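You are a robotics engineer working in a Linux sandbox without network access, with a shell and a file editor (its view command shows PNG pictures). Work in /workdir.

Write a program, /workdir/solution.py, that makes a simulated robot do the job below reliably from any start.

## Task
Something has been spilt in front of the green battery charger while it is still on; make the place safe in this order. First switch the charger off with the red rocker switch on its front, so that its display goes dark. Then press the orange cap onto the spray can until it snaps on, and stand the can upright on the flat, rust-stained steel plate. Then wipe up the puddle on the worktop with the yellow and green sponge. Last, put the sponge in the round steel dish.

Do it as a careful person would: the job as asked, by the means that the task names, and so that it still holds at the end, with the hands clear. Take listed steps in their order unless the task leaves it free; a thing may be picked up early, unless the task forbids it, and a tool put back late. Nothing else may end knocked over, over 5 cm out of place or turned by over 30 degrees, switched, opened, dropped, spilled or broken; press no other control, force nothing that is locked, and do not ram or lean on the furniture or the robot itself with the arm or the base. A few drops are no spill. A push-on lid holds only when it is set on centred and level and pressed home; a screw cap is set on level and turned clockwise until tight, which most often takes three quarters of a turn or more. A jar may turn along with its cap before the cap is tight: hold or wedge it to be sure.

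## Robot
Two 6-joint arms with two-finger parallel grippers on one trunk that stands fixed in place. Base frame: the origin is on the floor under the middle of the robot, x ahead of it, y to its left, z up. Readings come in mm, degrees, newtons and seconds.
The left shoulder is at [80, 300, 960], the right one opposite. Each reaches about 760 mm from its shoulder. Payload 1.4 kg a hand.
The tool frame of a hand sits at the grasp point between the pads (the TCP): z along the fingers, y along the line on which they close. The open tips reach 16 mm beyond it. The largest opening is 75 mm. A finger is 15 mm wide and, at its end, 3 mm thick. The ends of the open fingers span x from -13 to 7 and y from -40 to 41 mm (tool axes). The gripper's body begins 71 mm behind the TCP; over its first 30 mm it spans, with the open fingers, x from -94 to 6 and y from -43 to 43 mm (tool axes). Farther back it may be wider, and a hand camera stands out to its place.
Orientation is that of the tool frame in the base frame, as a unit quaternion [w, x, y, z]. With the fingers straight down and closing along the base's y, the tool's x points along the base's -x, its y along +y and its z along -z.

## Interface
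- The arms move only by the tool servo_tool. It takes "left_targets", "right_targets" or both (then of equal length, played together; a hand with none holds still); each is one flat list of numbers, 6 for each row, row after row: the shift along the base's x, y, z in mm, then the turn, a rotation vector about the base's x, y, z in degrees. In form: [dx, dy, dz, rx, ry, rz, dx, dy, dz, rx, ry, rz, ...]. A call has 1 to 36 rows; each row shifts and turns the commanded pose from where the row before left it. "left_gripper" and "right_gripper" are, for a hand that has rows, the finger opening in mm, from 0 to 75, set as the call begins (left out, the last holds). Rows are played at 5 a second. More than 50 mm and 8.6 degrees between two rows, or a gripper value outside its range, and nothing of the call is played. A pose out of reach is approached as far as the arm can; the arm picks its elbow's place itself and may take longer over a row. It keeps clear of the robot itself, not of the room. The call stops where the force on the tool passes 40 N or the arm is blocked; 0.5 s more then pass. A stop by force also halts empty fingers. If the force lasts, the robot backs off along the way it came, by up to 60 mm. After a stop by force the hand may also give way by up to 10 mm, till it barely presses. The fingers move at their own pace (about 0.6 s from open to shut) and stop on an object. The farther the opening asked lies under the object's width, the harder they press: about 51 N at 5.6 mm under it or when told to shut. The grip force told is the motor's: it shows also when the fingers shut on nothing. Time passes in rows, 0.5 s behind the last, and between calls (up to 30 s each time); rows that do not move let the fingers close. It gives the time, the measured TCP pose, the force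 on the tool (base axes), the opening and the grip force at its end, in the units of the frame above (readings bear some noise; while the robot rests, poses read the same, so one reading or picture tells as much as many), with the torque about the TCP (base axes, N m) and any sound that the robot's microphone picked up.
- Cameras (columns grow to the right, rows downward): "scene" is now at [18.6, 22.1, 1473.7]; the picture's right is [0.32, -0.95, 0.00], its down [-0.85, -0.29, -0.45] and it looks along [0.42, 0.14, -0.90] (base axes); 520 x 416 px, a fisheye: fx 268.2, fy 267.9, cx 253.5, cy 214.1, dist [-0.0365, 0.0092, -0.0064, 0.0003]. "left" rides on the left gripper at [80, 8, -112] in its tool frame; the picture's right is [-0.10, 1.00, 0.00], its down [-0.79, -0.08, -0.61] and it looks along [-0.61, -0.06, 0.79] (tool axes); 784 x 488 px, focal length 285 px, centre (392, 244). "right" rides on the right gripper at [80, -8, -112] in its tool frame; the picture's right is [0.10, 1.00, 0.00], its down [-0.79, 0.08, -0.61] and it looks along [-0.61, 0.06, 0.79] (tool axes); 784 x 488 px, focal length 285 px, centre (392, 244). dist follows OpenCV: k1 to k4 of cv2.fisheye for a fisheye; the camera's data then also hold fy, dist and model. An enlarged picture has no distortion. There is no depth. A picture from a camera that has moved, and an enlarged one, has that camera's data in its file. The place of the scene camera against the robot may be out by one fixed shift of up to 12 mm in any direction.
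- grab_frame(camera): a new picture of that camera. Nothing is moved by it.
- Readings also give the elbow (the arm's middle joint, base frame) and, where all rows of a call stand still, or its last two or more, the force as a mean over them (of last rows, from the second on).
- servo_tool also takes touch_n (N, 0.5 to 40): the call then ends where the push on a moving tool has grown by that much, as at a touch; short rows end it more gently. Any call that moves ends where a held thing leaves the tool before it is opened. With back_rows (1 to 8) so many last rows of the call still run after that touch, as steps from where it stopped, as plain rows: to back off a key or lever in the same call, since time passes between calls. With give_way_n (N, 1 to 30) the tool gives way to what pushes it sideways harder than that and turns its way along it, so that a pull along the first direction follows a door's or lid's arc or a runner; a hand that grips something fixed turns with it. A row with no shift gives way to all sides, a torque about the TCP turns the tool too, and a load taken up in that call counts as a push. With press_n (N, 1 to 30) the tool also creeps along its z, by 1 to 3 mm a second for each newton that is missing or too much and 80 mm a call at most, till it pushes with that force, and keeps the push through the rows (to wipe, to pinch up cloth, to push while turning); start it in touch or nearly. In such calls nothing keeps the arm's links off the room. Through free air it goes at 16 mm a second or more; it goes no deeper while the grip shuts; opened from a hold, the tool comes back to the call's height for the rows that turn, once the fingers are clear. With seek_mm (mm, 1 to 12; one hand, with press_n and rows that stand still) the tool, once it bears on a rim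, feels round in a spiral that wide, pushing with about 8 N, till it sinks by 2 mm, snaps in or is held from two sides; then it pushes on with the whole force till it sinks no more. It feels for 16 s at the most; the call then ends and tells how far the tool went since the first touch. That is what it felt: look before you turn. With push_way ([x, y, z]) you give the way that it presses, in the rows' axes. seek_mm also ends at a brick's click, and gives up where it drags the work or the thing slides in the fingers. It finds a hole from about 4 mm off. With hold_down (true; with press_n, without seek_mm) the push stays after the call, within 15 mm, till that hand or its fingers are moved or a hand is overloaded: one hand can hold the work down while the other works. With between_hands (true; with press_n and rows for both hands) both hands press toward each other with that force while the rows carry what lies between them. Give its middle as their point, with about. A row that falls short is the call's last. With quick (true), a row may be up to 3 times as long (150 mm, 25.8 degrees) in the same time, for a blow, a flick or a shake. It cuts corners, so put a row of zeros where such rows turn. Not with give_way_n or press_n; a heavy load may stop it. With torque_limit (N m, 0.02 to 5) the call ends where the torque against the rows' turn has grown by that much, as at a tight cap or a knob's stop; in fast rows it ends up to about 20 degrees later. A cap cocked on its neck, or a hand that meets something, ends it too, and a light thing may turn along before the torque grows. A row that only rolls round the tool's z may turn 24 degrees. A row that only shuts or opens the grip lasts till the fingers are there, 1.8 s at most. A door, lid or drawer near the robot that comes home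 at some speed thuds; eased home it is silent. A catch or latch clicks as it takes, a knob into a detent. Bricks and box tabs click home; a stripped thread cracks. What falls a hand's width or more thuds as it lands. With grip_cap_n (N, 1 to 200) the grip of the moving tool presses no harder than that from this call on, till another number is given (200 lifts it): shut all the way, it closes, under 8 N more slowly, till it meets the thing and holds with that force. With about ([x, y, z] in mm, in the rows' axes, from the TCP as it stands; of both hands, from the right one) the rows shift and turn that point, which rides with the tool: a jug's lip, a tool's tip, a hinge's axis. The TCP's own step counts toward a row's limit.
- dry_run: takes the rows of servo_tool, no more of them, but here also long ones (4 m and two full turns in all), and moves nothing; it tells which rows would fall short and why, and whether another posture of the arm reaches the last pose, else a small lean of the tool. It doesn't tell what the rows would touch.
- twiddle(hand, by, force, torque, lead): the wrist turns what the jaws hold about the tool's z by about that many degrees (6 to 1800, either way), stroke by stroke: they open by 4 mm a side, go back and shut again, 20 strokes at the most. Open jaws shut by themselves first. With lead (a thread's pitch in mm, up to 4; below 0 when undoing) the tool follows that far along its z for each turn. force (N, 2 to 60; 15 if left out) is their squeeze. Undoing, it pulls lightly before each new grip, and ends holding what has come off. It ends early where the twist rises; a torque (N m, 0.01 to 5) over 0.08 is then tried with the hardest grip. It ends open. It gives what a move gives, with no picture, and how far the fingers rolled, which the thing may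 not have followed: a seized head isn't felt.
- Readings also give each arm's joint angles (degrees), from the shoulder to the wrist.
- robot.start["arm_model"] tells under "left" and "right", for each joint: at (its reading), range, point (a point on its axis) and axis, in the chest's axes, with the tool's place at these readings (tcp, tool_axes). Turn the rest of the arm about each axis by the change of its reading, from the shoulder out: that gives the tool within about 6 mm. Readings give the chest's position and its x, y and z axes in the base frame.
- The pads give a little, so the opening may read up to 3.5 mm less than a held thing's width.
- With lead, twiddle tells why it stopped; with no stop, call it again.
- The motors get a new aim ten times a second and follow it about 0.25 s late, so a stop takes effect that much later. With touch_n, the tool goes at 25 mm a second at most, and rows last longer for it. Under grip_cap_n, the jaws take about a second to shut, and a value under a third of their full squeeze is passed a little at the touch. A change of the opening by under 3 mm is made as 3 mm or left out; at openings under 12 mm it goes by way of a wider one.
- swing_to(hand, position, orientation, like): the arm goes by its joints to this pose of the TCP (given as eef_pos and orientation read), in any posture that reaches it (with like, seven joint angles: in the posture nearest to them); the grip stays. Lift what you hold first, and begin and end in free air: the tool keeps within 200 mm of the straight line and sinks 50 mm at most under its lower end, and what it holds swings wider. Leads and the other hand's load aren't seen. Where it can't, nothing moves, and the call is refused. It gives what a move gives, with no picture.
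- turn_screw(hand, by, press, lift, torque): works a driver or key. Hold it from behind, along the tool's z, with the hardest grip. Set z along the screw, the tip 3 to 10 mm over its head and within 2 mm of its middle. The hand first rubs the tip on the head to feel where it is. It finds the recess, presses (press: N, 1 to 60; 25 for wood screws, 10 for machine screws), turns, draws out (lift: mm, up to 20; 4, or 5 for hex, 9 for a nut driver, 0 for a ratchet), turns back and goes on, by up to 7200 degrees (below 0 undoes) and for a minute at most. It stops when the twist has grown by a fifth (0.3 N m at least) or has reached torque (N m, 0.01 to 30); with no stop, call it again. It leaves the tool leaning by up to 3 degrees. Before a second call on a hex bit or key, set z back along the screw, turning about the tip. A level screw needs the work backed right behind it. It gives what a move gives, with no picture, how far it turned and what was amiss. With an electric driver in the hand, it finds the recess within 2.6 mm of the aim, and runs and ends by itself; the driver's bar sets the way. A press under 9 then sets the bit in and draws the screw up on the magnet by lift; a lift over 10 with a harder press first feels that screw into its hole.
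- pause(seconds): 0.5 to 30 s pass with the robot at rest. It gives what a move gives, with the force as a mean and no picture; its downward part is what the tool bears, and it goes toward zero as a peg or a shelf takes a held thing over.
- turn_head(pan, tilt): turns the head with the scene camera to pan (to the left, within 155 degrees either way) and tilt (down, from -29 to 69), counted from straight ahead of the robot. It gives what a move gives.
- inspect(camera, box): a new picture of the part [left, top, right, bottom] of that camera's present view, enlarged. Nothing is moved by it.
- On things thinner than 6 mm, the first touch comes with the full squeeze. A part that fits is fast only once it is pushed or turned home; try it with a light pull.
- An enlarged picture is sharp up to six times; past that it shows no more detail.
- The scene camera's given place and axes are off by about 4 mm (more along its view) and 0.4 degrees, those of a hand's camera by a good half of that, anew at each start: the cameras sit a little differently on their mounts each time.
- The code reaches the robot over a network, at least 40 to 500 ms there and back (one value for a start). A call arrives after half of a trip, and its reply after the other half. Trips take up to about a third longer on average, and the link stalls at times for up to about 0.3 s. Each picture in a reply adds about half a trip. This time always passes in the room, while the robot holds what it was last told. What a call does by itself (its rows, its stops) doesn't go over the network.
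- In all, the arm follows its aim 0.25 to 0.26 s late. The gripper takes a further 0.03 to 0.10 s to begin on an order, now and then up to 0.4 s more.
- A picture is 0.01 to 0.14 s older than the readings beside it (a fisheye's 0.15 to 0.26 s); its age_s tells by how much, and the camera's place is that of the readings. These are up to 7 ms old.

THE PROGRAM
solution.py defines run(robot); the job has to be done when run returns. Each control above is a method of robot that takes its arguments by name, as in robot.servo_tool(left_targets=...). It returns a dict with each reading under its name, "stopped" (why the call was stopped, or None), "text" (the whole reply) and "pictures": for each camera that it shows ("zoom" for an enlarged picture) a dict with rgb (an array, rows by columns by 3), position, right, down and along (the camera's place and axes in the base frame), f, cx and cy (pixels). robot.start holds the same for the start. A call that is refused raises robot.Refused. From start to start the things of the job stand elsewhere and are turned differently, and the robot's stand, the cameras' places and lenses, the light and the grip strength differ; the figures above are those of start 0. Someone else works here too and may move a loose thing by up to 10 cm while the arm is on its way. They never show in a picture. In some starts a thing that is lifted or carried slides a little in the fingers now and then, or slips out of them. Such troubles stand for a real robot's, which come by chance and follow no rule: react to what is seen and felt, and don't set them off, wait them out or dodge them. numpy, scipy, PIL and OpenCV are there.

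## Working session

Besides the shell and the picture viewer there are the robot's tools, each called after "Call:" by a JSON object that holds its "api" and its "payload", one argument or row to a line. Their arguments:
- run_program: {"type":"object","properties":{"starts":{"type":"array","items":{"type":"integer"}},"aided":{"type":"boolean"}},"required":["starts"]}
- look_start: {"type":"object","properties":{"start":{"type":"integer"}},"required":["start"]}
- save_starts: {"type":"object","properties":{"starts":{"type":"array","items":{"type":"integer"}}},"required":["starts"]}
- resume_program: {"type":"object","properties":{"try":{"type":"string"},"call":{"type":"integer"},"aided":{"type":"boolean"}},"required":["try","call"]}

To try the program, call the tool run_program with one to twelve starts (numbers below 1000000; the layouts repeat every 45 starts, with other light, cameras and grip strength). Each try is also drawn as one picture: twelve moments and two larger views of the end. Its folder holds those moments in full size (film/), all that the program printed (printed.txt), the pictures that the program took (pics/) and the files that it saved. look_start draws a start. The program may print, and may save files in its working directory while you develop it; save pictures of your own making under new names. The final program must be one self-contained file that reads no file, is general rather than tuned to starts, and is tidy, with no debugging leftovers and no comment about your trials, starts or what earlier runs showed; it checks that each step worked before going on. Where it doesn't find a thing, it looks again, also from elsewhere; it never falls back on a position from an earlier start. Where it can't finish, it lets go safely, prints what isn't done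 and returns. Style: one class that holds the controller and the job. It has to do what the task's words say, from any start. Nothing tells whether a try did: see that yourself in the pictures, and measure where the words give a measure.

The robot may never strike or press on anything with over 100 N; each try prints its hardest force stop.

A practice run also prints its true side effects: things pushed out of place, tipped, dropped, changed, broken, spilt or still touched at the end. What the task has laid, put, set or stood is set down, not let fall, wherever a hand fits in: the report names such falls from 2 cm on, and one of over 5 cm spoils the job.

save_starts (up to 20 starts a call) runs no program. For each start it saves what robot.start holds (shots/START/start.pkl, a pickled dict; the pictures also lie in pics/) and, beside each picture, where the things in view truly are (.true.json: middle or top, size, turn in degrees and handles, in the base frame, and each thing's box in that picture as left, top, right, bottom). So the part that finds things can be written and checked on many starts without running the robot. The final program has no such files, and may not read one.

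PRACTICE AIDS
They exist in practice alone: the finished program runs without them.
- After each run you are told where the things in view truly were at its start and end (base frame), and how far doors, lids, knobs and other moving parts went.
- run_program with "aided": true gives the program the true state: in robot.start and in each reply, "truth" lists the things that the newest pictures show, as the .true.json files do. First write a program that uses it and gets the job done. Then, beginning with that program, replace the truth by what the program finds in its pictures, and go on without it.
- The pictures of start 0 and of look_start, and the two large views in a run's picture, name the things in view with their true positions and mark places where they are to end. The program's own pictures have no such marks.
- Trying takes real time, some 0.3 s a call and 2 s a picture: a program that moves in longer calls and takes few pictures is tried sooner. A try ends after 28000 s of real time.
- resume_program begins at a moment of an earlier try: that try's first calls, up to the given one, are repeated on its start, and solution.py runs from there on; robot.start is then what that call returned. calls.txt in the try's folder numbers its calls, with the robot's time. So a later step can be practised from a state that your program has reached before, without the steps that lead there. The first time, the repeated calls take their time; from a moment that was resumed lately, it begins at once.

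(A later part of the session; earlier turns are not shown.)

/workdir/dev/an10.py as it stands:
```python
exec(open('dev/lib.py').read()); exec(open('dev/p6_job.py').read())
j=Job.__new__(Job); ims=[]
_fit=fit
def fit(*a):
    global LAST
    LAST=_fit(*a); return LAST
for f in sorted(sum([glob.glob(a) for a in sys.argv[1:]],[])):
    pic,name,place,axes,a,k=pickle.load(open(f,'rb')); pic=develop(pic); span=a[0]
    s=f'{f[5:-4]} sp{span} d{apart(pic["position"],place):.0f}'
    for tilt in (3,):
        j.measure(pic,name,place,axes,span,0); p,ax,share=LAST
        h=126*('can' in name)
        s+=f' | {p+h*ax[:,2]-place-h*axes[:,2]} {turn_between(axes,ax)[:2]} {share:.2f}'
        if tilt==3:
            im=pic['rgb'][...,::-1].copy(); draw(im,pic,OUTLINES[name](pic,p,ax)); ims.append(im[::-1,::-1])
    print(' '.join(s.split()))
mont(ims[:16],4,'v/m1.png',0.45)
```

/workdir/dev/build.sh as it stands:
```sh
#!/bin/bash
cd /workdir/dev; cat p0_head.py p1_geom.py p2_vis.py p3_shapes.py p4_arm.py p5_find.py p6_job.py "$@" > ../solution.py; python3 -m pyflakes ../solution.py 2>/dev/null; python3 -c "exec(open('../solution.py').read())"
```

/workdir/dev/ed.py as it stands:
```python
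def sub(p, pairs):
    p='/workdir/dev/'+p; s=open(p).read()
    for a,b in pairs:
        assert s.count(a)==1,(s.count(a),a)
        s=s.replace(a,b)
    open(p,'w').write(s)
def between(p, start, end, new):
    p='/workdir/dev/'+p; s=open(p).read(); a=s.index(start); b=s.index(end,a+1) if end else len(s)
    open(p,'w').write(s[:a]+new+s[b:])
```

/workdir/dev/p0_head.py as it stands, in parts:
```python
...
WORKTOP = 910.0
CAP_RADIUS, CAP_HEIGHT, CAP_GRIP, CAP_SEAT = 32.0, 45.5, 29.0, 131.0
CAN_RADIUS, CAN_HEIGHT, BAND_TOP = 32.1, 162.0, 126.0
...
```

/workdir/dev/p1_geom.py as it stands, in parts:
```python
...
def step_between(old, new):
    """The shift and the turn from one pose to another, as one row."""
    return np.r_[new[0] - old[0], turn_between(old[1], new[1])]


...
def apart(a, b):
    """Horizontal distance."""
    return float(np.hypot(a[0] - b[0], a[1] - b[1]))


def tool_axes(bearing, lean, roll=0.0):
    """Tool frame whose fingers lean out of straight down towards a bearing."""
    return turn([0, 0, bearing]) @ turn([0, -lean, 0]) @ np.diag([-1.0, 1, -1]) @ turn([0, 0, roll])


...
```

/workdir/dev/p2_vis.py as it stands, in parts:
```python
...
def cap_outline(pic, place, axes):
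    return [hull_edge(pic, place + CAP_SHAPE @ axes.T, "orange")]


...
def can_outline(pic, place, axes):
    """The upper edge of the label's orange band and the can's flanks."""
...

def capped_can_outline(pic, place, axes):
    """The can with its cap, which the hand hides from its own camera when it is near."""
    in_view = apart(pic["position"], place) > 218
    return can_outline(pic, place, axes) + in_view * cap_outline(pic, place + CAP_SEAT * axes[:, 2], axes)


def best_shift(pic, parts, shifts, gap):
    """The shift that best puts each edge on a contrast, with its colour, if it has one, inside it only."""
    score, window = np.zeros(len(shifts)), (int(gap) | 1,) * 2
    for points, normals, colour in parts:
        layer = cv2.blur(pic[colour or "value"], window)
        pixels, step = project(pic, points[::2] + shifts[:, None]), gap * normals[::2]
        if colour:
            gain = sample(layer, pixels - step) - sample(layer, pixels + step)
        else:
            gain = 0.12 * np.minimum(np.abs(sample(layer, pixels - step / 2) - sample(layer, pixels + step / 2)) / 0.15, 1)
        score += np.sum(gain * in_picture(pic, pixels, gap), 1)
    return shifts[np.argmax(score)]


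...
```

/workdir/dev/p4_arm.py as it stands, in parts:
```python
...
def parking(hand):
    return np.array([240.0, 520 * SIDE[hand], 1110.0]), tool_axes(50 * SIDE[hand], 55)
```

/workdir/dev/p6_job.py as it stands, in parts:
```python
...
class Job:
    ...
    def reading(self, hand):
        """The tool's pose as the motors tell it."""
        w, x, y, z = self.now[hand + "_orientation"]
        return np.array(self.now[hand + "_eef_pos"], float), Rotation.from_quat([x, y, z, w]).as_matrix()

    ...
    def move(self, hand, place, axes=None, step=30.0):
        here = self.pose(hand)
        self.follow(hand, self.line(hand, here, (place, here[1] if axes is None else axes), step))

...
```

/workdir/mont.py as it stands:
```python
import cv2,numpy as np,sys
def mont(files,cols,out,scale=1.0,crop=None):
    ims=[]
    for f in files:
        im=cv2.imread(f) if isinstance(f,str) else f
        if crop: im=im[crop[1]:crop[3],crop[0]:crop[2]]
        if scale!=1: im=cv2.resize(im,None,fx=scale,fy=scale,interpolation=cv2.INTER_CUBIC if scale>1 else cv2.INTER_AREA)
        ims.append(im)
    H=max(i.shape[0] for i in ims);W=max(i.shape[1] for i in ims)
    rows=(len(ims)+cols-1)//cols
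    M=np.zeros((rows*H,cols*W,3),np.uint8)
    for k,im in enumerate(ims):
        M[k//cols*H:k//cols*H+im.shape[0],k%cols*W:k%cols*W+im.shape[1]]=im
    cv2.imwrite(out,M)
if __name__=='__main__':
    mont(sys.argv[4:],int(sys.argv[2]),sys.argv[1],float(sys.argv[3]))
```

```bash
cd /workdir; python3 - <<'E'
exec(open('dev/ed.py').read())
between('p2_vis.py','def capped_can_outline','def best_shift','''def capped_can_outline(pic, place, axes):
    """The can with the top and the sides of its cap, unless the hand is so near that it hides them."""
    if apart(pic["position"], place) < 218:
        return can_outline(pic, place, axes)
    points, normals, colour = cap_outline(pic, place + CAP_SEAT * axes[:, 2], axes)[0]
    upper = (points - place) @ axes[:, 2] > CAP_SEAT + 2
    return can_outline(pic, place, axes) + [(points[upper], normals[upper], colour)]


''')
sub('p0_head.py',[("45.5, 29.0, 131.0","45.5, 29.0, 130.5")])
E
python3 dev/an10.py 'runs/020_start*/fit*cappedcan.pkl' 'runs/013_start0/fit*capped can.pkl' | grep sp36; dev/build.sh dbg.py
```

```text
013_start0/fit15_capped can sp36 d242 | [ 6.8 -2.5 -2.5] [-0. 0.6] 0.89
020_start1/fit36_cappedcan sp36 d237 | [ 3.5 4.2 -0.2] [0.6 0.7] 0.93
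020_start2/fit29_cappedcan sp36 d238 | [ 6.6 0.7 -2.5] [0.3 0.5] 0.91
020_start3/fit41_cappedcan sp36 d238 | [ 4.9 -2.2 -1.8] [-0.3 0.6] 0.84
```

```bash
cd /workdir; cat > dev/sum.py <<'E'
import sys,glob,re,numpy as np
for d in sorted(glob.glob(f'runs/{sys.argv[1]}_start*'),key=lambda d:int(d.split('start')[1])):
    try: L=open(d+'/log.txt').read().split('\n')
    except OSError: print(d,'no log'); continue
    S=[(int(m[1]),float(m[2]),np.linalg.norm([float(x) for x in m[3].split()[:3]])) for l in L for m in [re.search(r'SETTLE x(\d+) w([\d.]+) miss \[([^\]]*)\]',l)] if m]
    low=[f"{l.split()[0]}:{m[1]}" for l in L for m in [re.search(r'share ([\d.]+)',l)] if m and float(m[1])<0.62 and 'charger' not in l]
    ev=[]
    for l in L:
        if l.startswith('TROUBLE'): ev.append(l[8:].replace('RuntimeError','')[:110])
        if 'press_rocker/press' in l: ev.append('click' if 'click' in l else 'NOCLICK')
        if 'snap_cap/press' in l: ev.append('snap' if l.rstrip().endswith('snap') else 'NOSNAP')
        if l.startswith('WET'): ev.append('wet '+l.split()[2].strip('(,'))
        if 'thud' in l or 'stopped' in l: ev.append('['+l[:30]+'..'+l[l.find(' g'):][:70]+']')
    print(d.split('start')[1],f'settles {len(S)} x{np.mean([s[0] for s in S]):.1f} unmet',[f'{s[2]:.1f}/{s[1]}' for s in S if s[2]>s[1]],low,'; '.join(ev))
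E
```

```text
(no output)
```

Call:
{"api": "run_program", "payload": {
  "starts": [4,5,6,7,8,9,10,11]
}}

```text
start 4: the program ran to its end; ended at 124 s after 131 calls; force stops 0; side effects: sponge was laid on the spill, not wiped over it; picture: runs/022_start4/film.png
truly, at the start (base frame, mm): charger switch middle [669.0, 180.0, 979.0], turned to 12.0 degrees (shut -12.0, open 12.0); brake cleaner can middle [523.0, 253.0, 991.0], turned -105.0 degrees; steel plate middle [570.0, 365.0, 916.0], turned 0.0 degrees; sponge middle [519.0, -225.0, 926.0]; steel parts dish middle [681.0, -305.0, 931.0], turned 94.0 degrees; lid middle [550.0, 140.0, 933.0], turned -90.0 degrees; eighth drawer middle [660.0, -505.0, 757.0], slid to 0.0 (shut 0.0, open 420.0); air chuck middle [775.0, -492.0, 919.0], turned -180.0 degrees; 13 mm wrench middle [816.0, -160.0, 914.0], turned 10.0 degrees; air hose middle [841.0, -325.0, 916.0]
truly, at the end (base frame, mm): charger switch middle [669.0, 180.0, 979.0], turned to 12.0 degrees (shut -12.0, open 12.0); brake cleaner can middle [523.0, 253.0, 991.0], turned -105.0 degrees; steel plate middle [570.0, 365.0, 916.0], turned 0.0 degrees; sponge middle [519.0, -225.0, 926.0]; steel parts dish middle [681.0, -305.0, 931.0], turned 94.0 degrees; lid middle [550.0, 140.0, 933.0], turned -90.0 degrees
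truly, parts that move: charger switch turns from -12 (shut) to 12 (open) degrees: 12 at the start, 12 to 12 on the way, 12 at the end; eighth drawer slides from 0 (shut) to 420 (open) mm: 0 at the start, 0 to 0 on the way, 0 at the end
Trouble: the left hand does not get to its place.
Trouble: the left hand does not get to its place.
Trouble: the left hand does not get to its place.
Trouble: the left hand does not get to its place.
Trouble: the left hand does not get to its place.
Trouble: the left hand does not get to its place.
Trouble: the left hand does not get to its place.
Trouble: the left hand does not get to its place.
Trouble: the left hand does not get to its place.
Trouble: the left hand does not get to its place.
Not done: switch the charger off; press the cap onto the can; stand the can on the plate; wipe up the puddle; put the sponge in the dish.

start 5: the program ran to its end; ended at 180 s after 134 calls; force stops 0; side effects: sponge was laid on the spill, not wiped over it; picture: runs/022_start5/film.png
truly, at the start (base frame, mm): charger switch middle [669.0, 180.0, 979.0], turned to 12.0 degrees (shut -12.0, open 12.0); brake cleaner can middle [544.0, 231.0, 991.0], turned 176.0 degrees; steel plate middle [560.0, 356.0, 916.0], turned -11.0 degrees; sponge middle [505.0, -207.0, 926.0]; steel parts dish middle [665.0, -378.0, 931.0], turned 82.0 degrees; eighth drawer middle [660.0, -505.0, 757.0], slid to 0.0 (shut 0.0, open 420.0); lid middle [550.0, 140.0, 933.0], turned -90.0 degrees; 13 mm wrench middle [816.0, -160.0, 914.0], turned 10.0 degrees; air hose middle [841.0, -325.0, 916.0]
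truly, at the end (base frame, mm): charger switch middle [669.0, 180.0, 979.0], turned to 12.0 degrees (shut -12.0, open 12.0); brake cleaner can middle [544.0, 231.0, 991.0], turned 176.0 degrees; steel plate middle [560.0, 356.0, 916.0], turned -11.0 degrees; sponge middle [505.0, -207.0, 926.0]; steel parts dish middle [665.0, -378.0, 931.0], turned 82.0 degrees; lid middle [550.0, 140.0, 933.0], turned -90.0 degrees
truly, parts that move: charger switch turns from -12 (shut) to 12 (open) degrees: 12 at the start, 12 to 12 on the way, 12 at the end; eighth drawer slides from 0 (shut) to 420 (open) mm: 0 at the start, 0 to 0 on the way, 0 at the end
Trouble: the left hand does not get to its place.
Trouble: the left hand does not get to its place.
Trouble: the left hand does not get to its place.
Trouble: the left hand does not get to its place.
Trouble: the left hand does not get to its place.
Trouble: the left hand does not get to its place.
Trouble: the left hand does not get to its place.
Trouble: the left hand does not get to its place.
Trouble: the left hand does not get to its place.
Trouble: the left hand does not get to its place.
Not done: switch the charger off; press the cap onto the can; stand the can on the plate; wipe up the puddle; put the sponge in the dish.

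start 6: the program ran to its end; ended at 148 s after 99 calls; force stops 0; side effects: lubricant can tipped; lubricant can on the floor; sponge was laid on the spill, not wiped over it; picture: runs/022_start6/film.png
truly, at the start (base frame, mm): charger switch middle [669.0, 130.0, 979.0], turned to 12.0 degrees (shut -12.0, open 12.0); brake cleaner can middle [501.0, 175.0, 991.0], turned 179.0 degrees; steel plate middle [570.0, 315.0, 916.0], turned 0.0 degrees; sponge middle [574.0, -253.0, 926.0]; steel parts dish middle [576.0, -410.0, 931.0], turned 171.0 degrees; lid middle [550.0, 90.0, 933.0], turned -90.0 degrees; socket case lid middle [621.0, 584.0, 920.0], turned to -0.0 degrees (shut 180.0, open 0.0); sixth drawer middle [660.0, 530.0, 757.0], slid to 0.0 (shut 0.0, open 420.0); battery charger middle [750.0, 190.0, 997.0], turned -90.0 degrees; eighth drawer middle [660.0, -555.0, 757.0], slid to 0.0 (shut 0.0, open 420.0); black charger lead middle [780.0, 186.0, 915.0]; red charger lead middle [767.0, 137.0, 921.0]; seventh drawer middle [660.0, -1.0, 757.0], slid to 0.0 (shut 0.0, open 420.0); 13 mm wrench middle [816.0, -210.0, 914.0], turned 10.0 degrees; air chuck middle [775.0, -542.0, 919.0], turned -180.0 degrees
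truly, at the end (base frame, mm): charger switch middle [669.0, 130.0, 979.0], turned to 12.0 degrees (shut -12.0, open 12.0); brake cleaner can middle [-548.0, 285.0, 33.0], turned 51.0 degrees; steel plate middle [570.0, 315.0, 916.0], turned 0.0 degrees; sponge middle [574.0, -253.0, 926.0]; steel parts dish middle [576.0, -410.0, 931.0], turned 171.0 degrees; socket case lid middle [621.0, 584.0, 920.0], turned to -0.0 degrees (shut 180.0, open 0.0)
truly, parts that move: charger switch turns from -12 (shut) to 12 (open) degrees: 12 at the start, 12 to 12 on the way, 12 at the end; socket case lid turns from 180 (shut) to 0 (open) degrees: -0 at the start, -0 to -0 on the way, -0 at the end; sixth drawer slides from 0 (shut) to 420 (open) mm: 0 at the start, 0 to 0 on the way, 0 at the end; eighth drawer slides from 0 (shut) to 420 (open) mm: 0 at the start, 0 to 0 on the way, 0 at the end; seventh drawer slides from 0 (shut) to 420 (open) mm: 0 at the start, 0 to 0 on the way, 0 at the end
Trouble: the rocker is not where it was.
Trouble: the can is not to be seen.
Trouble: the can is not to be seen.
Trouble: the can is not to be seen.
Trouble: the can is not to be seen.
Not done: switch the charger off; press the cap onto the can; stand the can on the plate; wipe up the puddle; put the sponge in the dish.

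start 7: the program ran to its end; ended at 388 s after 259 calls; force stops 0; side effects: sponge was laid on the spill, not wiped over it; picture: runs/022_start7/film.png
truly, at the start (base frame, mm): charger switch middle [619.0, 130.0, 979.0], turned to 12.0 degrees (shut -12.0, open 12.0); brake cleaner can middle [524.0, 200.0, 991.0], turned 101.0 degrees; steel plate middle [528.0, 327.0, 916.0], turned 179.0 degrees; sponge middle [458.0, -275.0, 926.0]; steel parts dish middle [525.0, -417.0, 931.0], turned -176.0 degrees; lid middle [500.0, 90.0, 933.0], turned -90.0 degrees; socket case lid middle [571.0, 584.0, 920.0], turned to -0.0 degrees (shut 180.0, open 0.0); sixth drawer middle [610.0, 530.0, 757.0], slid to 0.0 (shut 0.0, open 420.0); eighth drawer middle [610.0, -555.0, 757.0], slid to 0.0 (shut 0.0, open 420.0); battery charger middle [700.0, 190.0, 997.0], turned -90.0 degrees; black charger lead middle [730.0, 186.0, 915.0]; red charger lead middle [717.0, 137.0, 921.0]; seventh drawer middle [610.0, -1.0, 757.0], slid to 0.0 (shut 0.0, open 420.0)
truly, at the end (base frame, mm): charger switch middle [619.0, 130.0, 977.0], turned to -12.0 degrees (shut -12.0, open 12.0); brake cleaner can middle [543.0, 333.0, 1003.0], turned 95.0 degrees; steel plate middle [528.0, 327.0, 916.0], turned 179.0 degrees; sponge middle [458.0, -275.0, 926.0]; steel parts dish middle [525.0, -417.0, 931.0], turned -176.0 degrees; lid middle [543.0, 333.0, 1075.0], turned -65.0 degrees; socket case lid middle [571.0, 584.0, 920.0], turned to -0.0 degrees (shut 180.0, open 0.0)
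truly, parts that move: charger switch turns from -12 (shut) to 12 (open) degrees: 12 at the start, -12 to 12 on the way, -12 at the end; socket case lid turns from 180 (shut) to 0 (open) degrees: -0 at the start, -0 to -0 on the way, -0 at the end; sixth drawer slides from 0 (shut) to 420 (open) mm: 0 at the start, 0 to 0 on the way, 0 at the end; eighth drawer slides from 0 (shut) to 420 (open) mm: 0 at the start, 0 to 0 on the way, 0 at the end; seventh drawer slides from 0 (shut) to 420 (open) mm: 0 at the start, 0 to 0 on the way, 0 at the end; nail slides from 0 (shut) to 32 (open) mm: 0 at the start, 0 to 0 on the way, 0 at the end
Trouble: the display is still lit.
Trouble: the display is still lit.
Trouble: the display is still lit.
Trouble: the right hand does not get to its place.
Trouble: the right hand does not get to its place.
Trouble: the right hand does not get to its place.
Trouble: the right hand does not get to its place.
Trouble: the right hand does not get to its place.
Trouble: the right hand does not get to its place.
Trouble: the right hand does not get to its place.
Trouble: the right hand does not get to its place.
Trouble: the right hand does not get to its place.
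Trouble: the right hand does not get to its place.
Not done: wipe up the puddle; put the sponge in the dish.

start 8: the program ran to its end; ended at 264 s after 134 calls; force stops 0; side effects: none; picture: runs/022_start8/film.png
truly, at the start (base frame, mm): charger switch middle [669.0, 180.0, 979.0], turned to 12.0 degrees (shut -12.0, open 12.0); brake cleaner can middle [598.0, 240.0, 991.0], turned -32.0 degrees; steel plate middle [570.0, 365.0, 916.0], turned 0.0 degrees; sponge middle [505.0, -228.0, 926.0]; steel parts dish middle [594.0, -357.0, 931.0], turned -5.0 degrees; lid middle [550.0, 140.0, 933.0], turned -90.0 degrees; battery charger middle [750.0, 240.0, 997.0], turned -90.0 degrees; seventh drawer middle [660.0, 49.0, 757.0], slid to 0.0 (shut 0.0, open 420.0); red charger lead middle [767.0, 187.0, 921.0]; black charger lead middle [780.0, 236.0, 915.0]; socket case lid middle [621.0, 634.0, 920.0], turned to -0.0 degrees (shut 180.0, open 0.0); sixth drawer middle [660.0, 580.0, 757.0], slid to 0.0 (shut 0.0, open 420.0); eighth drawer middle [660.0, -505.0, 757.0], slid to 0.0 (shut 0.0, open 420.0); black charger clamp middle [755.0, 33.0, 919.0], turned 180.0 degrees
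truly, at the end (base frame, mm): charger switch middle [669.0, 180.0, 977.0], turned to -12.0 degrees (shut -12.0, open 12.0); brake cleaner can middle [580.0, 363.0, 1003.0], turned -20.0 degrees; steel plate middle [570.0, 365.0, 916.0], turned 0.0 degrees; sponge middle [597.0, -354.0, 940.0]; steel parts dish middle [594.0, -357.0, 931.0], turned -5.0 degrees; lid middle [580.0, 363.0, 1075.0], turned -67.0 degrees; socket case lid middle [621.0, 634.0, 920.0], turned to -0.0 degrees (shut 180.0, open 0.0)
truly, parts that move: charger switch turns from -12 (shut) to 12 (open) degrees: 12 at the start, -12 to 12 on the way, -12 at the end; seventh drawer slides from 0 (shut) to 420 (open) mm: 0 at the start, 0 to 0 on the way, 0 at the end; socket case lid turns from 180 (shut) to 0 (open) degrees: -0 at the start, -0 to -0 on the way, -0 at the end; sixth drawer slides from 0 (shut) to 420 (open) mm: 0 at the start, 0 to 0 on the way, 0 at the end; eighth drawer slides from 0 (shut) to 420 (open) mm: 0 at the start, 0 to 0 on the way, 0 at the end; nail slides from 0 (shut) to 32 (open) mm: 0 at the start, 0 to 0 on the way, 0 at the end; test button slides from 0 (shut) to 2 (open) mm: -0 at the start, -0 to -0 on the way, -0 at the end
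The job is done.

start 9: the program ran to its end; ended at 295 s after 172 calls; force stops 0; side effects: none; picture: runs/022_start9/film.png
truly, at the start (base frame, mm): charger switch middle [669.0, 130.0, 979.0], turned to 12.0 degrees (shut -12.0, open 12.0); brake cleaner can middle [587.0, 190.0, 991.0], turned -106.0 degrees; steel plate middle [547.0, 318.0, 916.0], turned -173.0 degrees; sponge middle [566.0, -275.0, 926.0]; steel parts dish middle [634.0, -440.0, 931.0], turned -7.0 degrees; lid middle [550.0, 90.0, 933.0], turned -90.0 degrees; socket case lid middle [621.0, 584.0, 920.0], turned to -0.0 degrees (shut 180.0, open 0.0); sixth drawer middle [660.0, 530.0, 757.0], slid to 0.0 (shut 0.0, open 420.0); battery charger middle [750.0, 190.0, 997.0], turned -90.0 degrees; eighth drawer middle [660.0, -555.0, 757.0], slid to 0.0 (shut 0.0, open 420.0); black charger lead middle [780.0, 186.0, 915.0]; red charger lead middle [767.0, 137.0, 921.0]; seventh drawer middle [660.0, -1.0, 757.0], slid to 0.0 (shut 0.0, open 420.0); 13 mm wrench middle [816.0, -210.0, 914.0], turned 10.0 degrees; air chuck middle [775.0, -542.0, 919.0], turned -180.0 degrees
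truly, at the end (base frame, mm): charger switch middle [669.0, 130.0, 977.0], turned to -12.0 degrees (shut -12.0, open 12.0); brake cleaner can middle [555.0, 322.0, 1003.0], turned -93.0 degrees; steel plate middle [547.0, 318.0, 916.0], turned -173.0 degrees; sponge middle [640.0, -442.0, 940.0]; steel parts dish middle [634.0, -440.0, 931.0], turned -7.0 degrees; lid middle [555.0, 322.0, 1075.0], turned -78.0 degrees; socket case lid middle [621.0, 584.0, 920.0], turned to -0.0 degrees (shut 180.0, open 0.0)
truly, parts that move: charger switch turns from -12 (shut) to 12 (open) degrees: 12 at the start, -12 to 12 on the way, -12 at the end; socket case lid turns from 180 (shut) to 0 (open) degrees: -0 at the start, -0 to -0 on the way, -0 at the end; sixth drawer slides from 0 (shut) to 420 (open) mm: 0 at the start, 0 to 0 on the way, 0 at the end; eighth drawer slides from 0 (shut) to 420 (open) mm: 0 at the start, 0 to 0 on the way, 0 at the end; seventh drawer slides from 0 (shut) to 420 (open) mm: 0 at the start, 0 to 0 on the way, 0 at the end; nail slides from 0 (shut) to 32 (open) mm: 0 at the start, 0 to 0 on the way, 0 at the end; air switch turns from -12 (shut) to 12 (open) degrees: -12 at the start, -12 to -12 on the way, -12 at the end; boost switch turns from -12 (shut) to 12 (open) degrees: -12 at the start, -12 to -12 on the way, -12 at the end
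Trouble: the display is still lit.
Trouble: the display is still lit.
The job is done.

start 10: the program ran to its end; ended at 242 s after 164 calls; force stops 0; side effects: none; picture: runs/022_start10/film.png
truly, at the start (base frame, mm): charger switch middle [619.0, 180.0, 979.0], turned to 12.0 degrees (shut -12.0, open 12.0); brake cleaner can middle [457.0, 236.0, 991.0], turned 26.0 degrees; steel plate middle [520.0, 365.0, 916.0], turned 0.0 degrees; sponge middle [540.0, -207.0, 926.0]; steel parts dish middle [547.0, -361.0, 931.0], turned 8.0 degrees; lid middle [500.0, 140.0, 933.0], turned -90.0 degrees; eighth drawer middle [610.0, -505.0, 757.0], slid to 0.0 (shut 0.0, open 420.0); battery charger middle [700.0, 240.0, 997.0], turned -90.0 degrees; seventh drawer middle [610.0, 49.0, 757.0], slid to 0.0 (shut 0.0, open 420.0); socket case lid middle [571.0, 634.0, 920.0], turned to -0.0 degrees (shut 180.0, open 0.0); red charger lead middle [717.0, 187.0, 921.0]; black charger lead middle [730.0, 236.0, 915.0]; sixth drawer middle [610.0, 580.0, 757.0], slid to 0.0 (shut 0.0, open 420.0)
truly, at the end (base frame, mm): charger switch middle [619.0, 180.0, 977.0], turned to -12.0 degrees (shut -12.0, open 12.0); brake cleaner can middle [524.0, 359.0, 1003.0], turned 43.0 degrees; steel plate middle [520.0, 365.0, 916.0], turned 0.0 degrees; sponge middle [556.0, -361.0, 940.0]; steel parts dish middle [547.0, -361.0, 931.0], turned 8.0 degrees; lid middle [524.0, 359.0, 1075.0], turned -115.0 degrees; socket case lid middle [571.0, 634.0, 920.0], turned to -0.0 degrees (shut 180.0, open 0.0)
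truly, parts that move: charger switch turns from -12 (shut) to 12 (open) degrees: 12 at the start, -12 to 12 on the way, -12 at the end; eighth drawer slides from 0 (shut) to 420 (open) mm: 0 at the start, 0 to 0 on the way, 0 at the end; seventh drawer slides from 0 (shut) to 420 (open) mm: 0 at the start, 0 to 0 on the way, 0 at the end; socket case lid turns from 180 (shut) to 0 (open) degrees: -0 at the start, -0 to -0 on the way, -0 at the end; sixth drawer slides from 0 (shut) to 420 (open) mm: 0 at the start, 0 to 0 on the way, 0 at the end; nail slides from 0 (shut) to 32 (open) mm: 0 at the start, 0 to 0 on the way, 0 at the end; air switch turns from -12 (shut) to 12 (open) degrees: -12 at the start, -12 to -12 on the way, -12 at the end; boost switch turns from -12 (shut) to 12 (open) degrees: -12 at the start, -12 to -12 on the way, -12 at the end
Trouble: there is no free way to the can.
Trouble: there is no free way to the can.
The job is done.

start 11: the program ran to its end; ended at 177 s after 104 calls; force stops 0; side effects: sponge was laid on the spill, not wiped over it; picture: runs/022_start11/film.png
truly, at the start (base frame, mm): charger switch middle [669.0, 130.0, 979.0], turned to 12.0 degrees (shut -12.0, open 12.0); brake cleaner can middle [502.0, 204.0, 991.0], turned -92.0 degrees; steel plate middle [570.0, 315.0, 916.0], turned 0.0 degrees; sponge middle [606.0, -261.0, 926.0]; steel parts dish middle [612.0, -424.0, 931.0], turned 7.0 degrees; lid middle [550.0, 90.0, 933.0], turned -90.0 degrees; socket case lid middle [621.0, 584.0, 920.0], turned to -0.0 degrees (shut 180.0, open 0.0); sixth drawer middle [660.0, 530.0, 757.0], slid to 0.0 (shut 0.0, open 420.0); battery charger middle [750.0, 190.0, 997.0], turned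 -90.0 degrees; eighth drawer middle [660.0, -555.0, 757.0], slid to 0.0 (shut 0.0, open 420.0); black charger lead middle [780.0, 186.0, 915.0]; red charger lead middle [767.0, 137.0, 921.0]; seventh drawer middle [660.0, -1.0, 757.0], slid to 0.0 (shut 0.0, open 420.0); 13 mm wrench middle [816.0, -210.0, 914.0], turned 10.0 degrees; air chuck middle [775.0, -542.0, 919.0], turned -180.0 degrees; air hose middle [841.0, -375.0, 916.0]
truly, at the end (base frame, mm): charger switch middle [669.0, 130.0, 977.0], turned to -12.0 degrees (shut -12.0, open 12.0); brake cleaner can middle [502.0, 204.0, 991.0], turned -92.0 degrees; steel plate middle [570.0, 315.0, 916.0], turned 0.0 degrees; sponge middle [606.0, -261.0, 926.0]; steel parts dish middle [612.0, -424.0, 931.0], turned 7.0 degrees; socket case lid middle [621.0, 584.0, 920.0], turned to -0.0 degrees (shut 180.0, open 0.0)
truly, parts that move: charger switch turns from -12 (shut) to 12 (open) degrees: 12 at the start, -12 to 12 on the way, -12 at the end; socket case lid turns from 180 (shut) to 0 (open) degrees: -0 at the start, -0 to -0 on the way, -0 at the end; sixth drawer slides from 0 (shut) to 420 (open) mm: 0 at the start, 0 to 0 on the way, 0 at the end; eighth drawer slides from 0 (shut) to 420 (open) mm: 0 at the start, 0 to 0 on the way, 0 at the end; seventh drawer slides from 0 (shut) to 420 (open) mm: 0 at the start, 0 to 0 on the way, 0 at the end
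Trouble: the cap is not where it was.
Trouble: the cap is not where it was.
Trouble: the cap is not where it was.
Trouble: the cap is not where it was.
Trouble: the cap is not where it was.
Not done: press the cap onto the can; stand the can on the plate; wipe up the puddle; put the sponge in the dish.
```

```bash
cd /workdir; python3 dev/sum.py 022
```

```text
4 settles 10 x5.7 unmet ['415.5/8.0', '316.5/8.0', '412.5/8.0', '309.6/8.0', '413.8/8.0', '322.9/8.0', '422.7/8.0', '322.1/8.0', '409.0/8.0', '329.3/8.0'] [] switch_off ('the left hand does not get to its place'); regroup ('the left hand does not get to its place'); switch_off ('the left hand does not get to its place'); regroup ('the left hand does not get to its place'); switch_off ('the left hand does not get to its place'); regroup ('the left hand does not get to its place'); switch_off ('the left hand does not get to its place'); regroup ('the left hand does not get to its place'); switch_off ('the left hand does not get to its place'); regroup ('the left hand does not get to its place')
5 settles 10 x6.0 unmet ['416.3/8.0', '315.0/8.0', '417.3/8.0', '315.6/8.0', '417.0/8.0', '315.5/8.0', '417.0/8.0', '315.5/8.0', '417.1/8.0', '315.5/8.0'] [] switch_off ('the left hand does not get to its place'); regroup ('the left hand does not get to its place'); switch_off ('the left hand does not get to its place'); regroup ('the left hand does not get to its place'); switch_off ('the left hand does not get to its place'); regroup ('the left hand does not get to its place'); switch_off ('the left hand does not get to its place'); regroup ('the left hand does not get to its place'); switch_off ('the left hand does not get to its place'); regroup ('the left hand does not get to its place')
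6 settles 2 x3.0 unmet ['12.6/8.0'] ['fit09_rocker:0.43'] switch_off ('the rocker is not where it was'); [t46 park/travel n20 [-352.2 44.. g0 thud]; switch_off ('the can is not to be seen'); switch_off ('the can is not to be seen'); switch_off ('the can is not to be seen'); switch_off ('the can is not to be seen')
7 settles 30 x2.6 unmet ['7.0/4.0', '7.2/3.5', '37.4/8.0', '36.8/8.0', '35.9/8.0', '35.3/8.0', '35.1/8.0', '35.7/8.0', '36.7/8.0', '36.5/8.0', '36.7/8.0', '35.7/8.0'] ['fit33_cap:0.58', 'fit34_cap:0.59'] NOCLICK; switch_off ('the display is still lit'); NOCLICK; switch_off ('the display is still lit'); NOCLICK; switch_off ('the display is still lit'); click; snap; wet 1355; wipe ('the right hand does not get to its place'); regroup ('the right hand does not get to its place'); wipe ('the right hand does not get to its place'); regroup ('the right hand does not get to its place'); wipe ('the right hand does not get to its place'); regroup ('the right hand does not get to its place'); wipe ('the right hand does not get to its place'); regroup ('the right hand does not get to its place'); wipe ('the right hand does not get to its place'); regroup ('the right hand does not get to its place')
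8 settles 18 x1.6 unmet ['1.6/1.6'] [] click; snap; wet 1402; wet None
9 settles 22 x1.4 unmet ['2.5/2.5'] ['fit33_cap:0.60'] NOCLICK; switch_off ('the display is still lit'); NOCLICK; switch_off ('the display is still lit'); click; snap; wet 1385; wet None
10 settles 19 x1.3 unmet [] ['fit19_cap:0.61'] click; snap; stand_can ('there is no free way to the can'); stand_can ('there is no free way to the can'); wet 1393; wet None
11 settles 8 x1.2 unmet [] ['fit12_cap:0.53', 'fit17_cap:0.51', 'fit22_cap:0.54', 'fit27_cap:0.52', 'fit32_cap:0.52'] click; cap_can ('the cap is not where it was'); cap_can ('the cap is not where it was'); cap_can ('the cap is not where it was'); cap_can ('the cap is not where it was'); cap_can ('the cap is not where it was')
```

```bash
cd /workdir; head -16 runs/022_start4/log.txt | cut -c1-200; echo; head -26 runs/022_start6/log.txt | cut -c1-200; echo; grep -n -m1 -A12 "^WET" runs/022_start7/log.txt | cut -c1-200; python3 - <<'E'
import pickle
for i in (4,5,6,7,11):
    s=pickle.load(open(f'shots/{i}/start.pkl','rb')); print(i,s['left_eef_pos'],s['left_orientation'],s['left_joint angles'],s['right_eef_pos'],s['right_joint angles'])
E
```

```text
STEP unfold
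t1 wrapped/unfold n5 [4.8 -14. 124.8] > [245.1 313.5 875.9] op75 g0
t2 wrapped/unfold n15 [-11.1 221.7 109.2] > [245.6 313.9 875.6] op75 g0
t4 wrapped/unfold n7 [-152.3 -3.4 112.1] > [249.6 -300.8 1002.] op75 g0
t6 wrapped/unfold n10 [-5.3 -219.7 112.9] > [240.5 -519.5 1112.9] op75 g0
STEP switch_off
SURVEY sc03 460.0 cap [550.5 140.1] -0; sponge [516.4 -223.5] 97; charger [750.8 238.2] -2; can [525.7 252.9] 0; plate [578.2 365.9] -0; dish [678. -305.5] 0;
t13 press_rocker/grip n5 [0. 0. 0.] > [245.3 314.3 874.3] op0 g39
t13 press_rocker/travel n13 [5.9 -205.6 -80.3] > [245. 312.5 872.8] op0 g38
t14 press_rocker/travel n18 [326.4 -222.6 -1.6] > [245. 312.5 872.8] op0 g39
t15 press_rocker/travel n25 [0. 0. -0.] > [244.9 312.5 872.7] op0 g38
t16 press_rocker/travel n36 [-44.7 30.1 -21.3] > [244.8 312.6 872.6] op0 g39
t17 press_rocker/travel n5 [44.7 -30.1 21.3] > [250.2 305.6 870.9] op0 g38
t18 press_rocker/travel n36 [-6.9 -0.9 8.7] > [247.6 310.9 873.6] op0 g38
t18 press_rocker/travel n3 [22.5 -14.9 11.] > [249.2 306.1 871.5] op0 g38
t19 press_rocker/travel n36 [-22.5 14.9 -11.] > [245. 312.8 872.8] op0 g38

STEP unfold
t2 wrapped/unfold n7 [-151.8 -1.1 114.2] > [249.6 299.3 999.8] op75 g0
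t5 wrapped/unfold n10 [-5. 221.9 114.1] > [239.8 520.2 1113.2] op75 g0
t7 wrapped/unfold n7 [-151.3 3.6 114.8] > [250. -300.4 999.9] op75 g0
t10 wrapped/unfold n10 [-5.2 -222.2 113.6] > [239.9 -519.2 1111.5] op75 g0
STEP switch_off
SURVEY sc06 464.0 can [508.1 168.7] 0; cap [556.7 81.] 0; plate [579.7 310.2] 0; sponge [580.8 -265.6] 90; dish [585. -424.] 0; charger [732. 184.2] 3;
t26 press_rocker/grip n5 [0. 0. 0.] > [240. 520.5 1113.3] op0 g42
t31 press_rocker/travel n20 [305.9 -481.8 -79.4] > [548.5 40. 1036.8] op0 g42
fit08_rocker press_rocker/sight d [15.9 9.2 -22.6] rot [-6.6 -6.5 1.6] share 0.94 shift [-15.9 -9.2 22.6] skew [0. 0. 0.]
t34 switch_off/press_rocker n8 [61.6 46. -46.4] > [591.4 75.2 1009.8] op0 g42
t36 switch_off/press_rocker n5 [0.6 -0.1 4.7] > [590.8 75.9 1013.5] op0 g42 SETTLE x2 w4 miss [ 1.2 -0.8 1. -0.2 -0.3 0. ] bias [ 0.6 -0.1 4.2]
fit09_rocker press_rocker/sight d [-10.9 -3.9 4.3] rot [-0.1 -0.3 0.3] share 0.43
TROUBLE switch_off RuntimeError('the rocker is not where it was')
STEP regroup
t39 regroup/grip n5 [0. 0. 0.] > [591.4 75.7 1015.2] op75 g0
t41 park/travel n4 [-0.5 0.5 106.1] > [589.5 77.5 1084.4] op75 g0
t46 park/travel n20 [-352.2 443.8 -6.8] > [239.2 520.6 1082.] op75 g0 thud
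t47 park/travel n1 [0.3 -0.2 0.] > [239.1 520.5 1082.1] op75 g0
t48 park/travel n3 [0. 0. 0.] > [238.6 520. 1080.] op75 g0
t50 park/travel n4 [1.3 0. 15.8] > [239.9 521. 1097.3] op75 g0
t51 park/travel n2 [-0. -0.8 -0.] > [239.3 521. 1097.3] op75 g0
t53 park/travel n2 [1.4 -1.5 0.] > [241.1 519.5 1097.5] op75 g0 SETTLE x4 w8 miss [-1.1 0.5 12.5 0.1 0.  0. ] bias [ 1.7 -1.3 20. ]
t54 regroup/grip n5 [0. 0. 0.] > [239.5 -520. 1112.2] op75 g0
STEP switch_off
SURVEY sc18 464.0 cap [555.9 82.1] -0; plate [577.5 311.9] 0; sponge [580.5 -263.1] 90; dish [580.5 -421.] 0; charger [746.1 182.9] -0;

154:WET sc58 (1355, array([493.5, -158.5]), array([550.5, -88.]))
155-t266 grasp_sponge/grip n5 [0. 0. 0.] > [240.3 -521.9 1115.2] op75 g0
156-t269 grasp_sponge/travel n12 [204.8 270.6 -97.] > [420.5 -283.7 1028.1] op75 g0
157-t270 grasp_sponge/travel n4 [0. 0. 0.] > [421.1 -283.8 1028.3] op75 g0
158-t271 grasp_sponge/travel n4 [15.8 16. -9.6] > [424.2 -282. 1022.7] op75 g0
159-t273 grasp_sponge/travel n4 [0. 0. -4.4] > [425.2 -284. 1017.4] op75 g0
160-t274 grasp_sponge/travel n4 [-0. -0. 0.4] > [425.1 -283.4 1018.8] op75 g0 SETTLE x4 w8 miss [21.3 30.7 -1. -0.1 -0.1 -2.5] bias [ 16.  16. -14.3]
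161-TROUBLE wipe RuntimeError('the right hand does not get to its place')
162-STEP regroup
163-t276 regroup/grip n5 [0. 0. 0.] > [243.5 520.2 1114.2] op75 g0
164-t277 regroup/grip n5 [0. 0. 0.] > [425.4 -283.3 1018.9] op75 g0
165-t280 park/travel n12 [-205.3 -270. 97.3] > [219.4 -549.1 1111.3] op75 g0
166-t282 park/travel n4 [-1.7 2.1 -6.4] > [220.4 -550.2 1110.5] op75 g0
4 [245.2, 313.5, 876.0] [0.337, 0.128, 0.931, 0.053] [0.4, -51.2, 0.0, 163.7, 27.7, 91.0, -15.7] [398.4, -297.7, 887.2] [0.3, 26.4, 0.0, 93.1, 59.9, 89.7, -0.3]
5 [240.7, 314.3, 873.2] [0.33, 0.134, 0.933, 0.053] [0.1, -51.8, 0.0, 164.0, 28.8, 90.8, -16.4] [402.5, -300.8, 888.0] [-0.3, 26.7, 0.0, 92.5, 59.7, 89.7, 0.0]
6 [397.9, 300.3, 885.1] [0.002, 0.004, 1.0, 0.003] [0.2, 26.7, 0.0, 93.2, 59.8, 90.4, -0.3] [397.4, -302.2, 884.5] [-0.2, 26.7, 0.0, 93.3, 59.8, 90.3, -0.2]
7 [306.5, 300.2, 884.9] [0.003, 0.0, 1.0, -0.005] [-0.4, 7.8, 0.0, 118.3, 53.5, 89.4, -0.3] [306.4, -298.8, 884.4] [0.1, 7.9, 0.0, 118.4, 53.5, 89.7, -0.2]
11 [398.6, 302.7, 885.7] [0.003, 0.001, 1.0, 0.004] [-0.2, 26.7, 0.0, 93.1, 59.8, 90.5, -0.3] [398.2, -299.6, 884.7] [-0.1, 26.7, 0.0, 93.3, 59.7, 89.6, -0.3]
```

```bash
cd /workdir; head -8 runs/022_start4/calls.txt | cut -c1-300; python3 - <<'E'
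import pickle,numpy as np
from collections import Counter
C=Counter()
for i in range(60):
    s=pickle.load(open(f'shots/{i}/start.pkl','rb'))
    for h in ('left','right'):
        if abs(s[h+'_orientation'][2])<0.99 : print(i,h,s[h+'_eef_pos'],s[h+'_joint angles'])
        else: C[(h,round(s[h+'_eef_pos'][0],-1),round(s[h+'_eef_pos'][2],-1))]+=1
print(C)
s=pickle.load(open(f'shots/4/start.pkl','rb')); print([(j['at'],j['range']) for j in s['arm_model']['left']['joints']] if 'joints' in s['arm_model']['left'] else s['arm_model']['left'])
E
python3 mont.py v/m1.png 3 0.6 runs/022_start6/fit08_rocker.jpg runs/022_start6/fit09_rocker.jpg runs/022_start11/fit12_cap.jpg shots/4/pics/000_scene.png; ls runs/022_start6/pics | head
```

```text
1 0.8 s servo_tool
2 1.6 s servo_tool
3 3.6 s servo_tool
4 6.1 s servo_tool
5 7.3 s turn_head
6 7.4 s grab_frame
7 7.5 s inspect
8 8.5 s inspect
4 left [245.2, 313.5, 876.0] [0.4, -51.2, 0.0, 163.7, 27.7, 91.0, -15.7]
5 left [240.7, 314.3, 873.2] [0.1, -51.8, 0.0, 164.0, 28.8, 90.8, -16.4]
19 left [241.6, 312.7, 874.2] [0.0, -51.9, 0.0, 163.9, 28.7, 90.1, -16.3]
25 left [242.1, 313.6, 875.4] [0.5, -51.8, 0.0, 163.7, 28.7, 91.1, -15.7]
50 left [240.6, 314.3, 873.4] [0.1, -51.8, 0.0, 164.0, 28.8, 90.8, -16.4]
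Counter({('right', 400.0, 880.0): 28, ('left', 400.0, 890.0): 23, ('right', 310.0, 880.0): 22, ('left', 310.0, 880.0): 11, ('left', 310.0, 890.0): 7, ('left', 400.0, 880.0): 5, ('left', 390.0, 890.0): 4, ('right', 400.0, 890.0): 4, ('left', 300.0, 890.0): 4, ('right', 300.0, 880.0): 3, ('right', 310.0, 890.0): 3, ('left', 390.0, 880.0): 1})
{'at': [0.4, -51.21, 0.0, 163.67, 27.66, 91.02, -15.66], 'range': [[-148.0, 173.0], [-88.0, 118.0], [0.0, 0.0], [2.0, 175.0], [-88.0, 88.0], [2.0, 178.0], [-118.0, 118.0]], 'point': [[60.0, 300.0, -40.9], [80.0, 299.8, 0.0], [80.0, 299.8, 0.0], [-125.8, 301.3, 165.4], [123.6, 299.5, 127.2], [201.3, 299.0, 95.8], [193.6, 299.7, 43.3]], 'axis': [[0.0, 0.0, -1.0], [0.0069, 1.0, 0.0], [0.0, 0.0, 0.0], [0.0069, 1.0, 0.0], [0.0069, 1.0, 0.0], [0.7674, -0.0053, 0.6411], [-0.6411, -0.0133, 0.7673]], 'slides': [False, False, False, False, False, False, False], 'tcp': [245.1, 313.5, -84.2], 'tool_axes': [[-0.7402, 0.275, -0.6136], [0.2028, 0.9614, 0.1861], [0.6411, 0.0133, -0.7673]]}
000_left.json
000_left.png
000_right.json
000_right.png
000_scene.json
000_scene.png
008_scene.json
008_scene.png
009_zoom.json
009_zoom.png
```

View /workdir/v/m1.png

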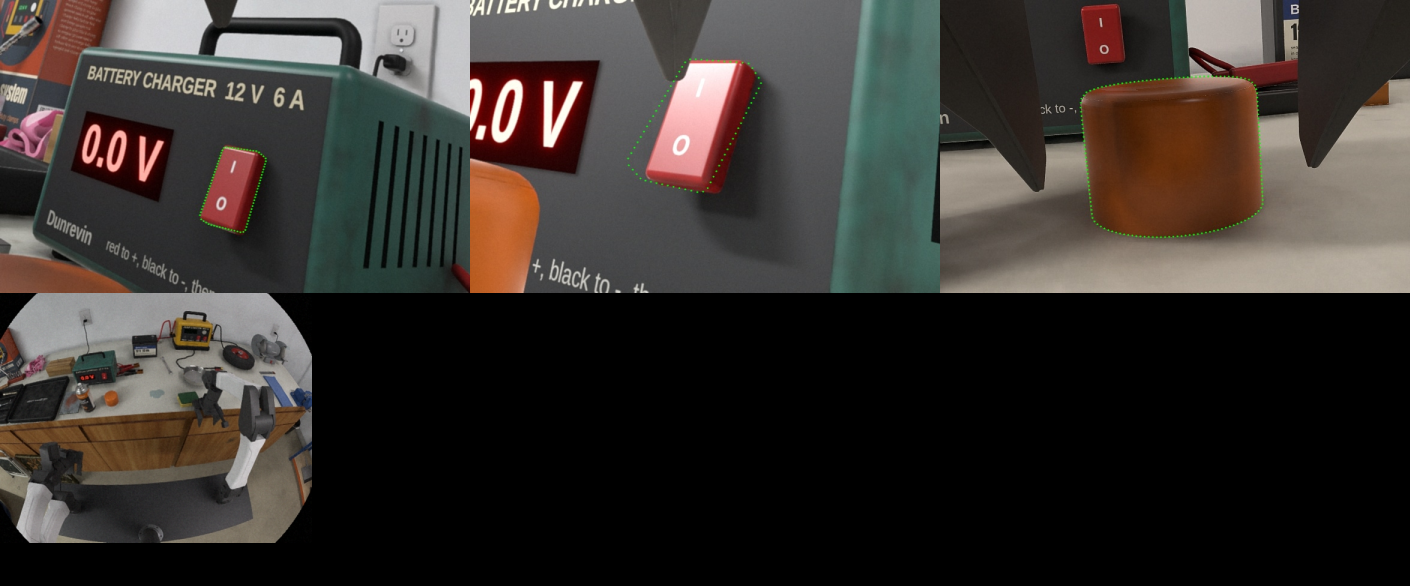

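```bash
cd /workdir; cat > dev/e7.py <<'E'
def run(robot):
    np.set_printoptions(precision=1, suppress=True, linewidth=200)
    class J(Job):
        def servo(self, hand, rows, **o):
            if self.v: print('DRY', self.robot.dry_run(**{hand + "_targets": np.ravel(rows).tolist()})['text'][:900])
            super().servo(hand, rows, **o)
            if self.v: print('TEXT', [l for l in self.now['text'].split('\n') if not l.startswith(('chest', 'head', {'left': 'right_', 'right': 'left_'}[hand]))], list(self.now.keys())[-6:], 'lag', step_between(self.reading(hand), self.aim[hand]))
    j = J(robot); j.v = True
    j.move('left', np.array([250, 300, 1000.]), tool_axes(0, 10))
    j.v = False; h = 'right'
    j.move(h, np.array([250, -300, 1000.]), tool_axes(0, 10)); j.move(h, *parking(h)); j.v = True
    j.move(h, np.array([442, -253, 1018.]), tool_axes(100, 40))
E
dev/build.sh e7.py
```

```text
(no output)
```

Call:
{"api": "run_program", "payload": {
  "starts": [4]
}}

```text
start 4: the program ran to its end; ended at 10 s after 6 calls; force stops 0; side effects: sponge was laid on the spill, not wiped over it; picture: runs/023_start4/film.png
truly, at the start (base frame, mm): charger switch middle [669.0, 180.0, 979.0], turned to 12.0 degrees (shut -12.0, open 12.0); brake cleaner can middle [523.0, 253.0, 991.0], turned -105.0 degrees; steel plate middle [570.0, 365.0, 916.0], turned 0.0 degrees; sponge middle [519.0, -225.0, 926.0]; steel parts dish middle [681.0, -305.0, 931.0], turned 94.0 degrees; lid middle [550.0, 140.0, 933.0], turned -90.0 degrees; eighth drawer middle [660.0, -505.0, 757.0], slid to 0.0 (shut 0.0, open 420.0); air chuck middle [775.0, -492.0, 919.0], turned -180.0 degrees; 13 mm wrench middle [816.0, -160.0, 914.0], turned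 10.0 degrees; air hose middle [841.0, -325.0, 916.0]
truly, at the end (base frame, mm): charger switch middle [669.0, 180.0, 979.0], turned to 12.0 degrees (shut -12.0, open 12.0); brake cleaner can middle [523.0, 253.0, 991.0], turned -105.0 degrees; steel plate middle [570.0, 365.0, 916.0], turned 0.0 degrees; sponge middle [519.0, -225.0, 926.0]; steel parts dish middle [681.0, -305.0, 931.0], turned 94.0 degrees; lid middle [550.0, 140.0, 933.0], turned -90.0 degrees; 13 mm wrench middle [816.0, -160.0, 914.0], turned 10.0 degrees; eighth drawer middle [660.0, -505.0, 757.0], slid to 0.0 (shut 0.0, open 420.0); air chuck middle [775.0, -492.0, 919.0], turned -180.0 degrees; air hose middle [841.0, -325.0, 916.0]
truly, parts that move: charger switch turns from -12 (shut) to 12 (open) degrees: 12 at the start, 12 to 12 on the way, 12 at the end; eighth drawer slides from 0 (shut) to 420 (open) mm: 0 at the start, 0 to 0 on the way, 0 at the end
DRY left hand would fall short: row 1, 2, 3, 4, 5 (row 1: the arm would meet the robot's body; short by 26.0 mm and 7.0 degrees; another posture of the arm reaches the last pose)
TEXT ['time: 0.9', 'left_eef_pos: [245.1, 313.5, 875.9]', 'left_orientation: [0.336, 0.129, 0.931, 0.053]', 'left_wrist_force: [0.8, -0.4, -0.6]', 'left_wrist_torque: [-0.01, 0.01, 0.0]', 'left_opening: 74.9', 'left_grip_force: 0.0', 'left_joint angles: [0.4, -51.2, 0.0, 163.7, 27.7, 91.0, -15.7]', 'left_elbow: [-126.0, 300.9, 1125.9]', "left hand out of reach, approached as far as the arm can: row 1 (row 1: the arm would meet the robot's body; short by 26.0 mm and 7.0 degrees)", "left joints allow a turn about the tool's z of: [70.0, 0.0]"] ['right_elbow', "left joints allow a turn about the tool's z of", 'chest position', 'chest axes', 'head pan,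 tilt', 'pictures'] lag [  4.9 -14.  124.9  -7.8  29.9  14.7]
DRY right hand would fall short: row 20, 21, 22 (row 20: joint 4 at its end (1 is at the shoulder); short by 4.0 mm and 2.0 degrees; no clear posture reaches the last pose from here; it does with the tool turned by [2.0, -11.0, -10.0] degrees about the base axes)
TEXT ['time: 10.1', 'right_eef_pos: [419.4, -278.1, 1027.9]', 'right_orientation: [0.273, -0.636, 0.686, 0.223]', 'right_wrist_force: [-1.6, -0.4, -0.2]', 'right_wrist_torque: [0.05, 0.01, -0.01]', 'right_opening: 74.9', 'right_grip_force: 0.1', 'right_joint angles: [-8.8, 18.3, 0.0, 75.1, 87.4, 48.7, -94.9]', 'right_elbow: [162.0, -316.1, 1211.1]', 'right hand out of reach, approached as far as the arm can: row 20 (row 20: joint 4 at its end (1 is at the shoulder); short by 3.0 mm and 2.0 degrees)', "right joints allow a turn about the tool's z of: [10.0, -20.0]"] ['right hand out of reach, approached as far as the arm can', "right joints allow a turn about the tool's z of", 'chest position', 'chest axes', 'head pan, tilt', 'pictures'] lag [ 22.4  25.5 -10.9  -1.6   2.6  15.6]
```

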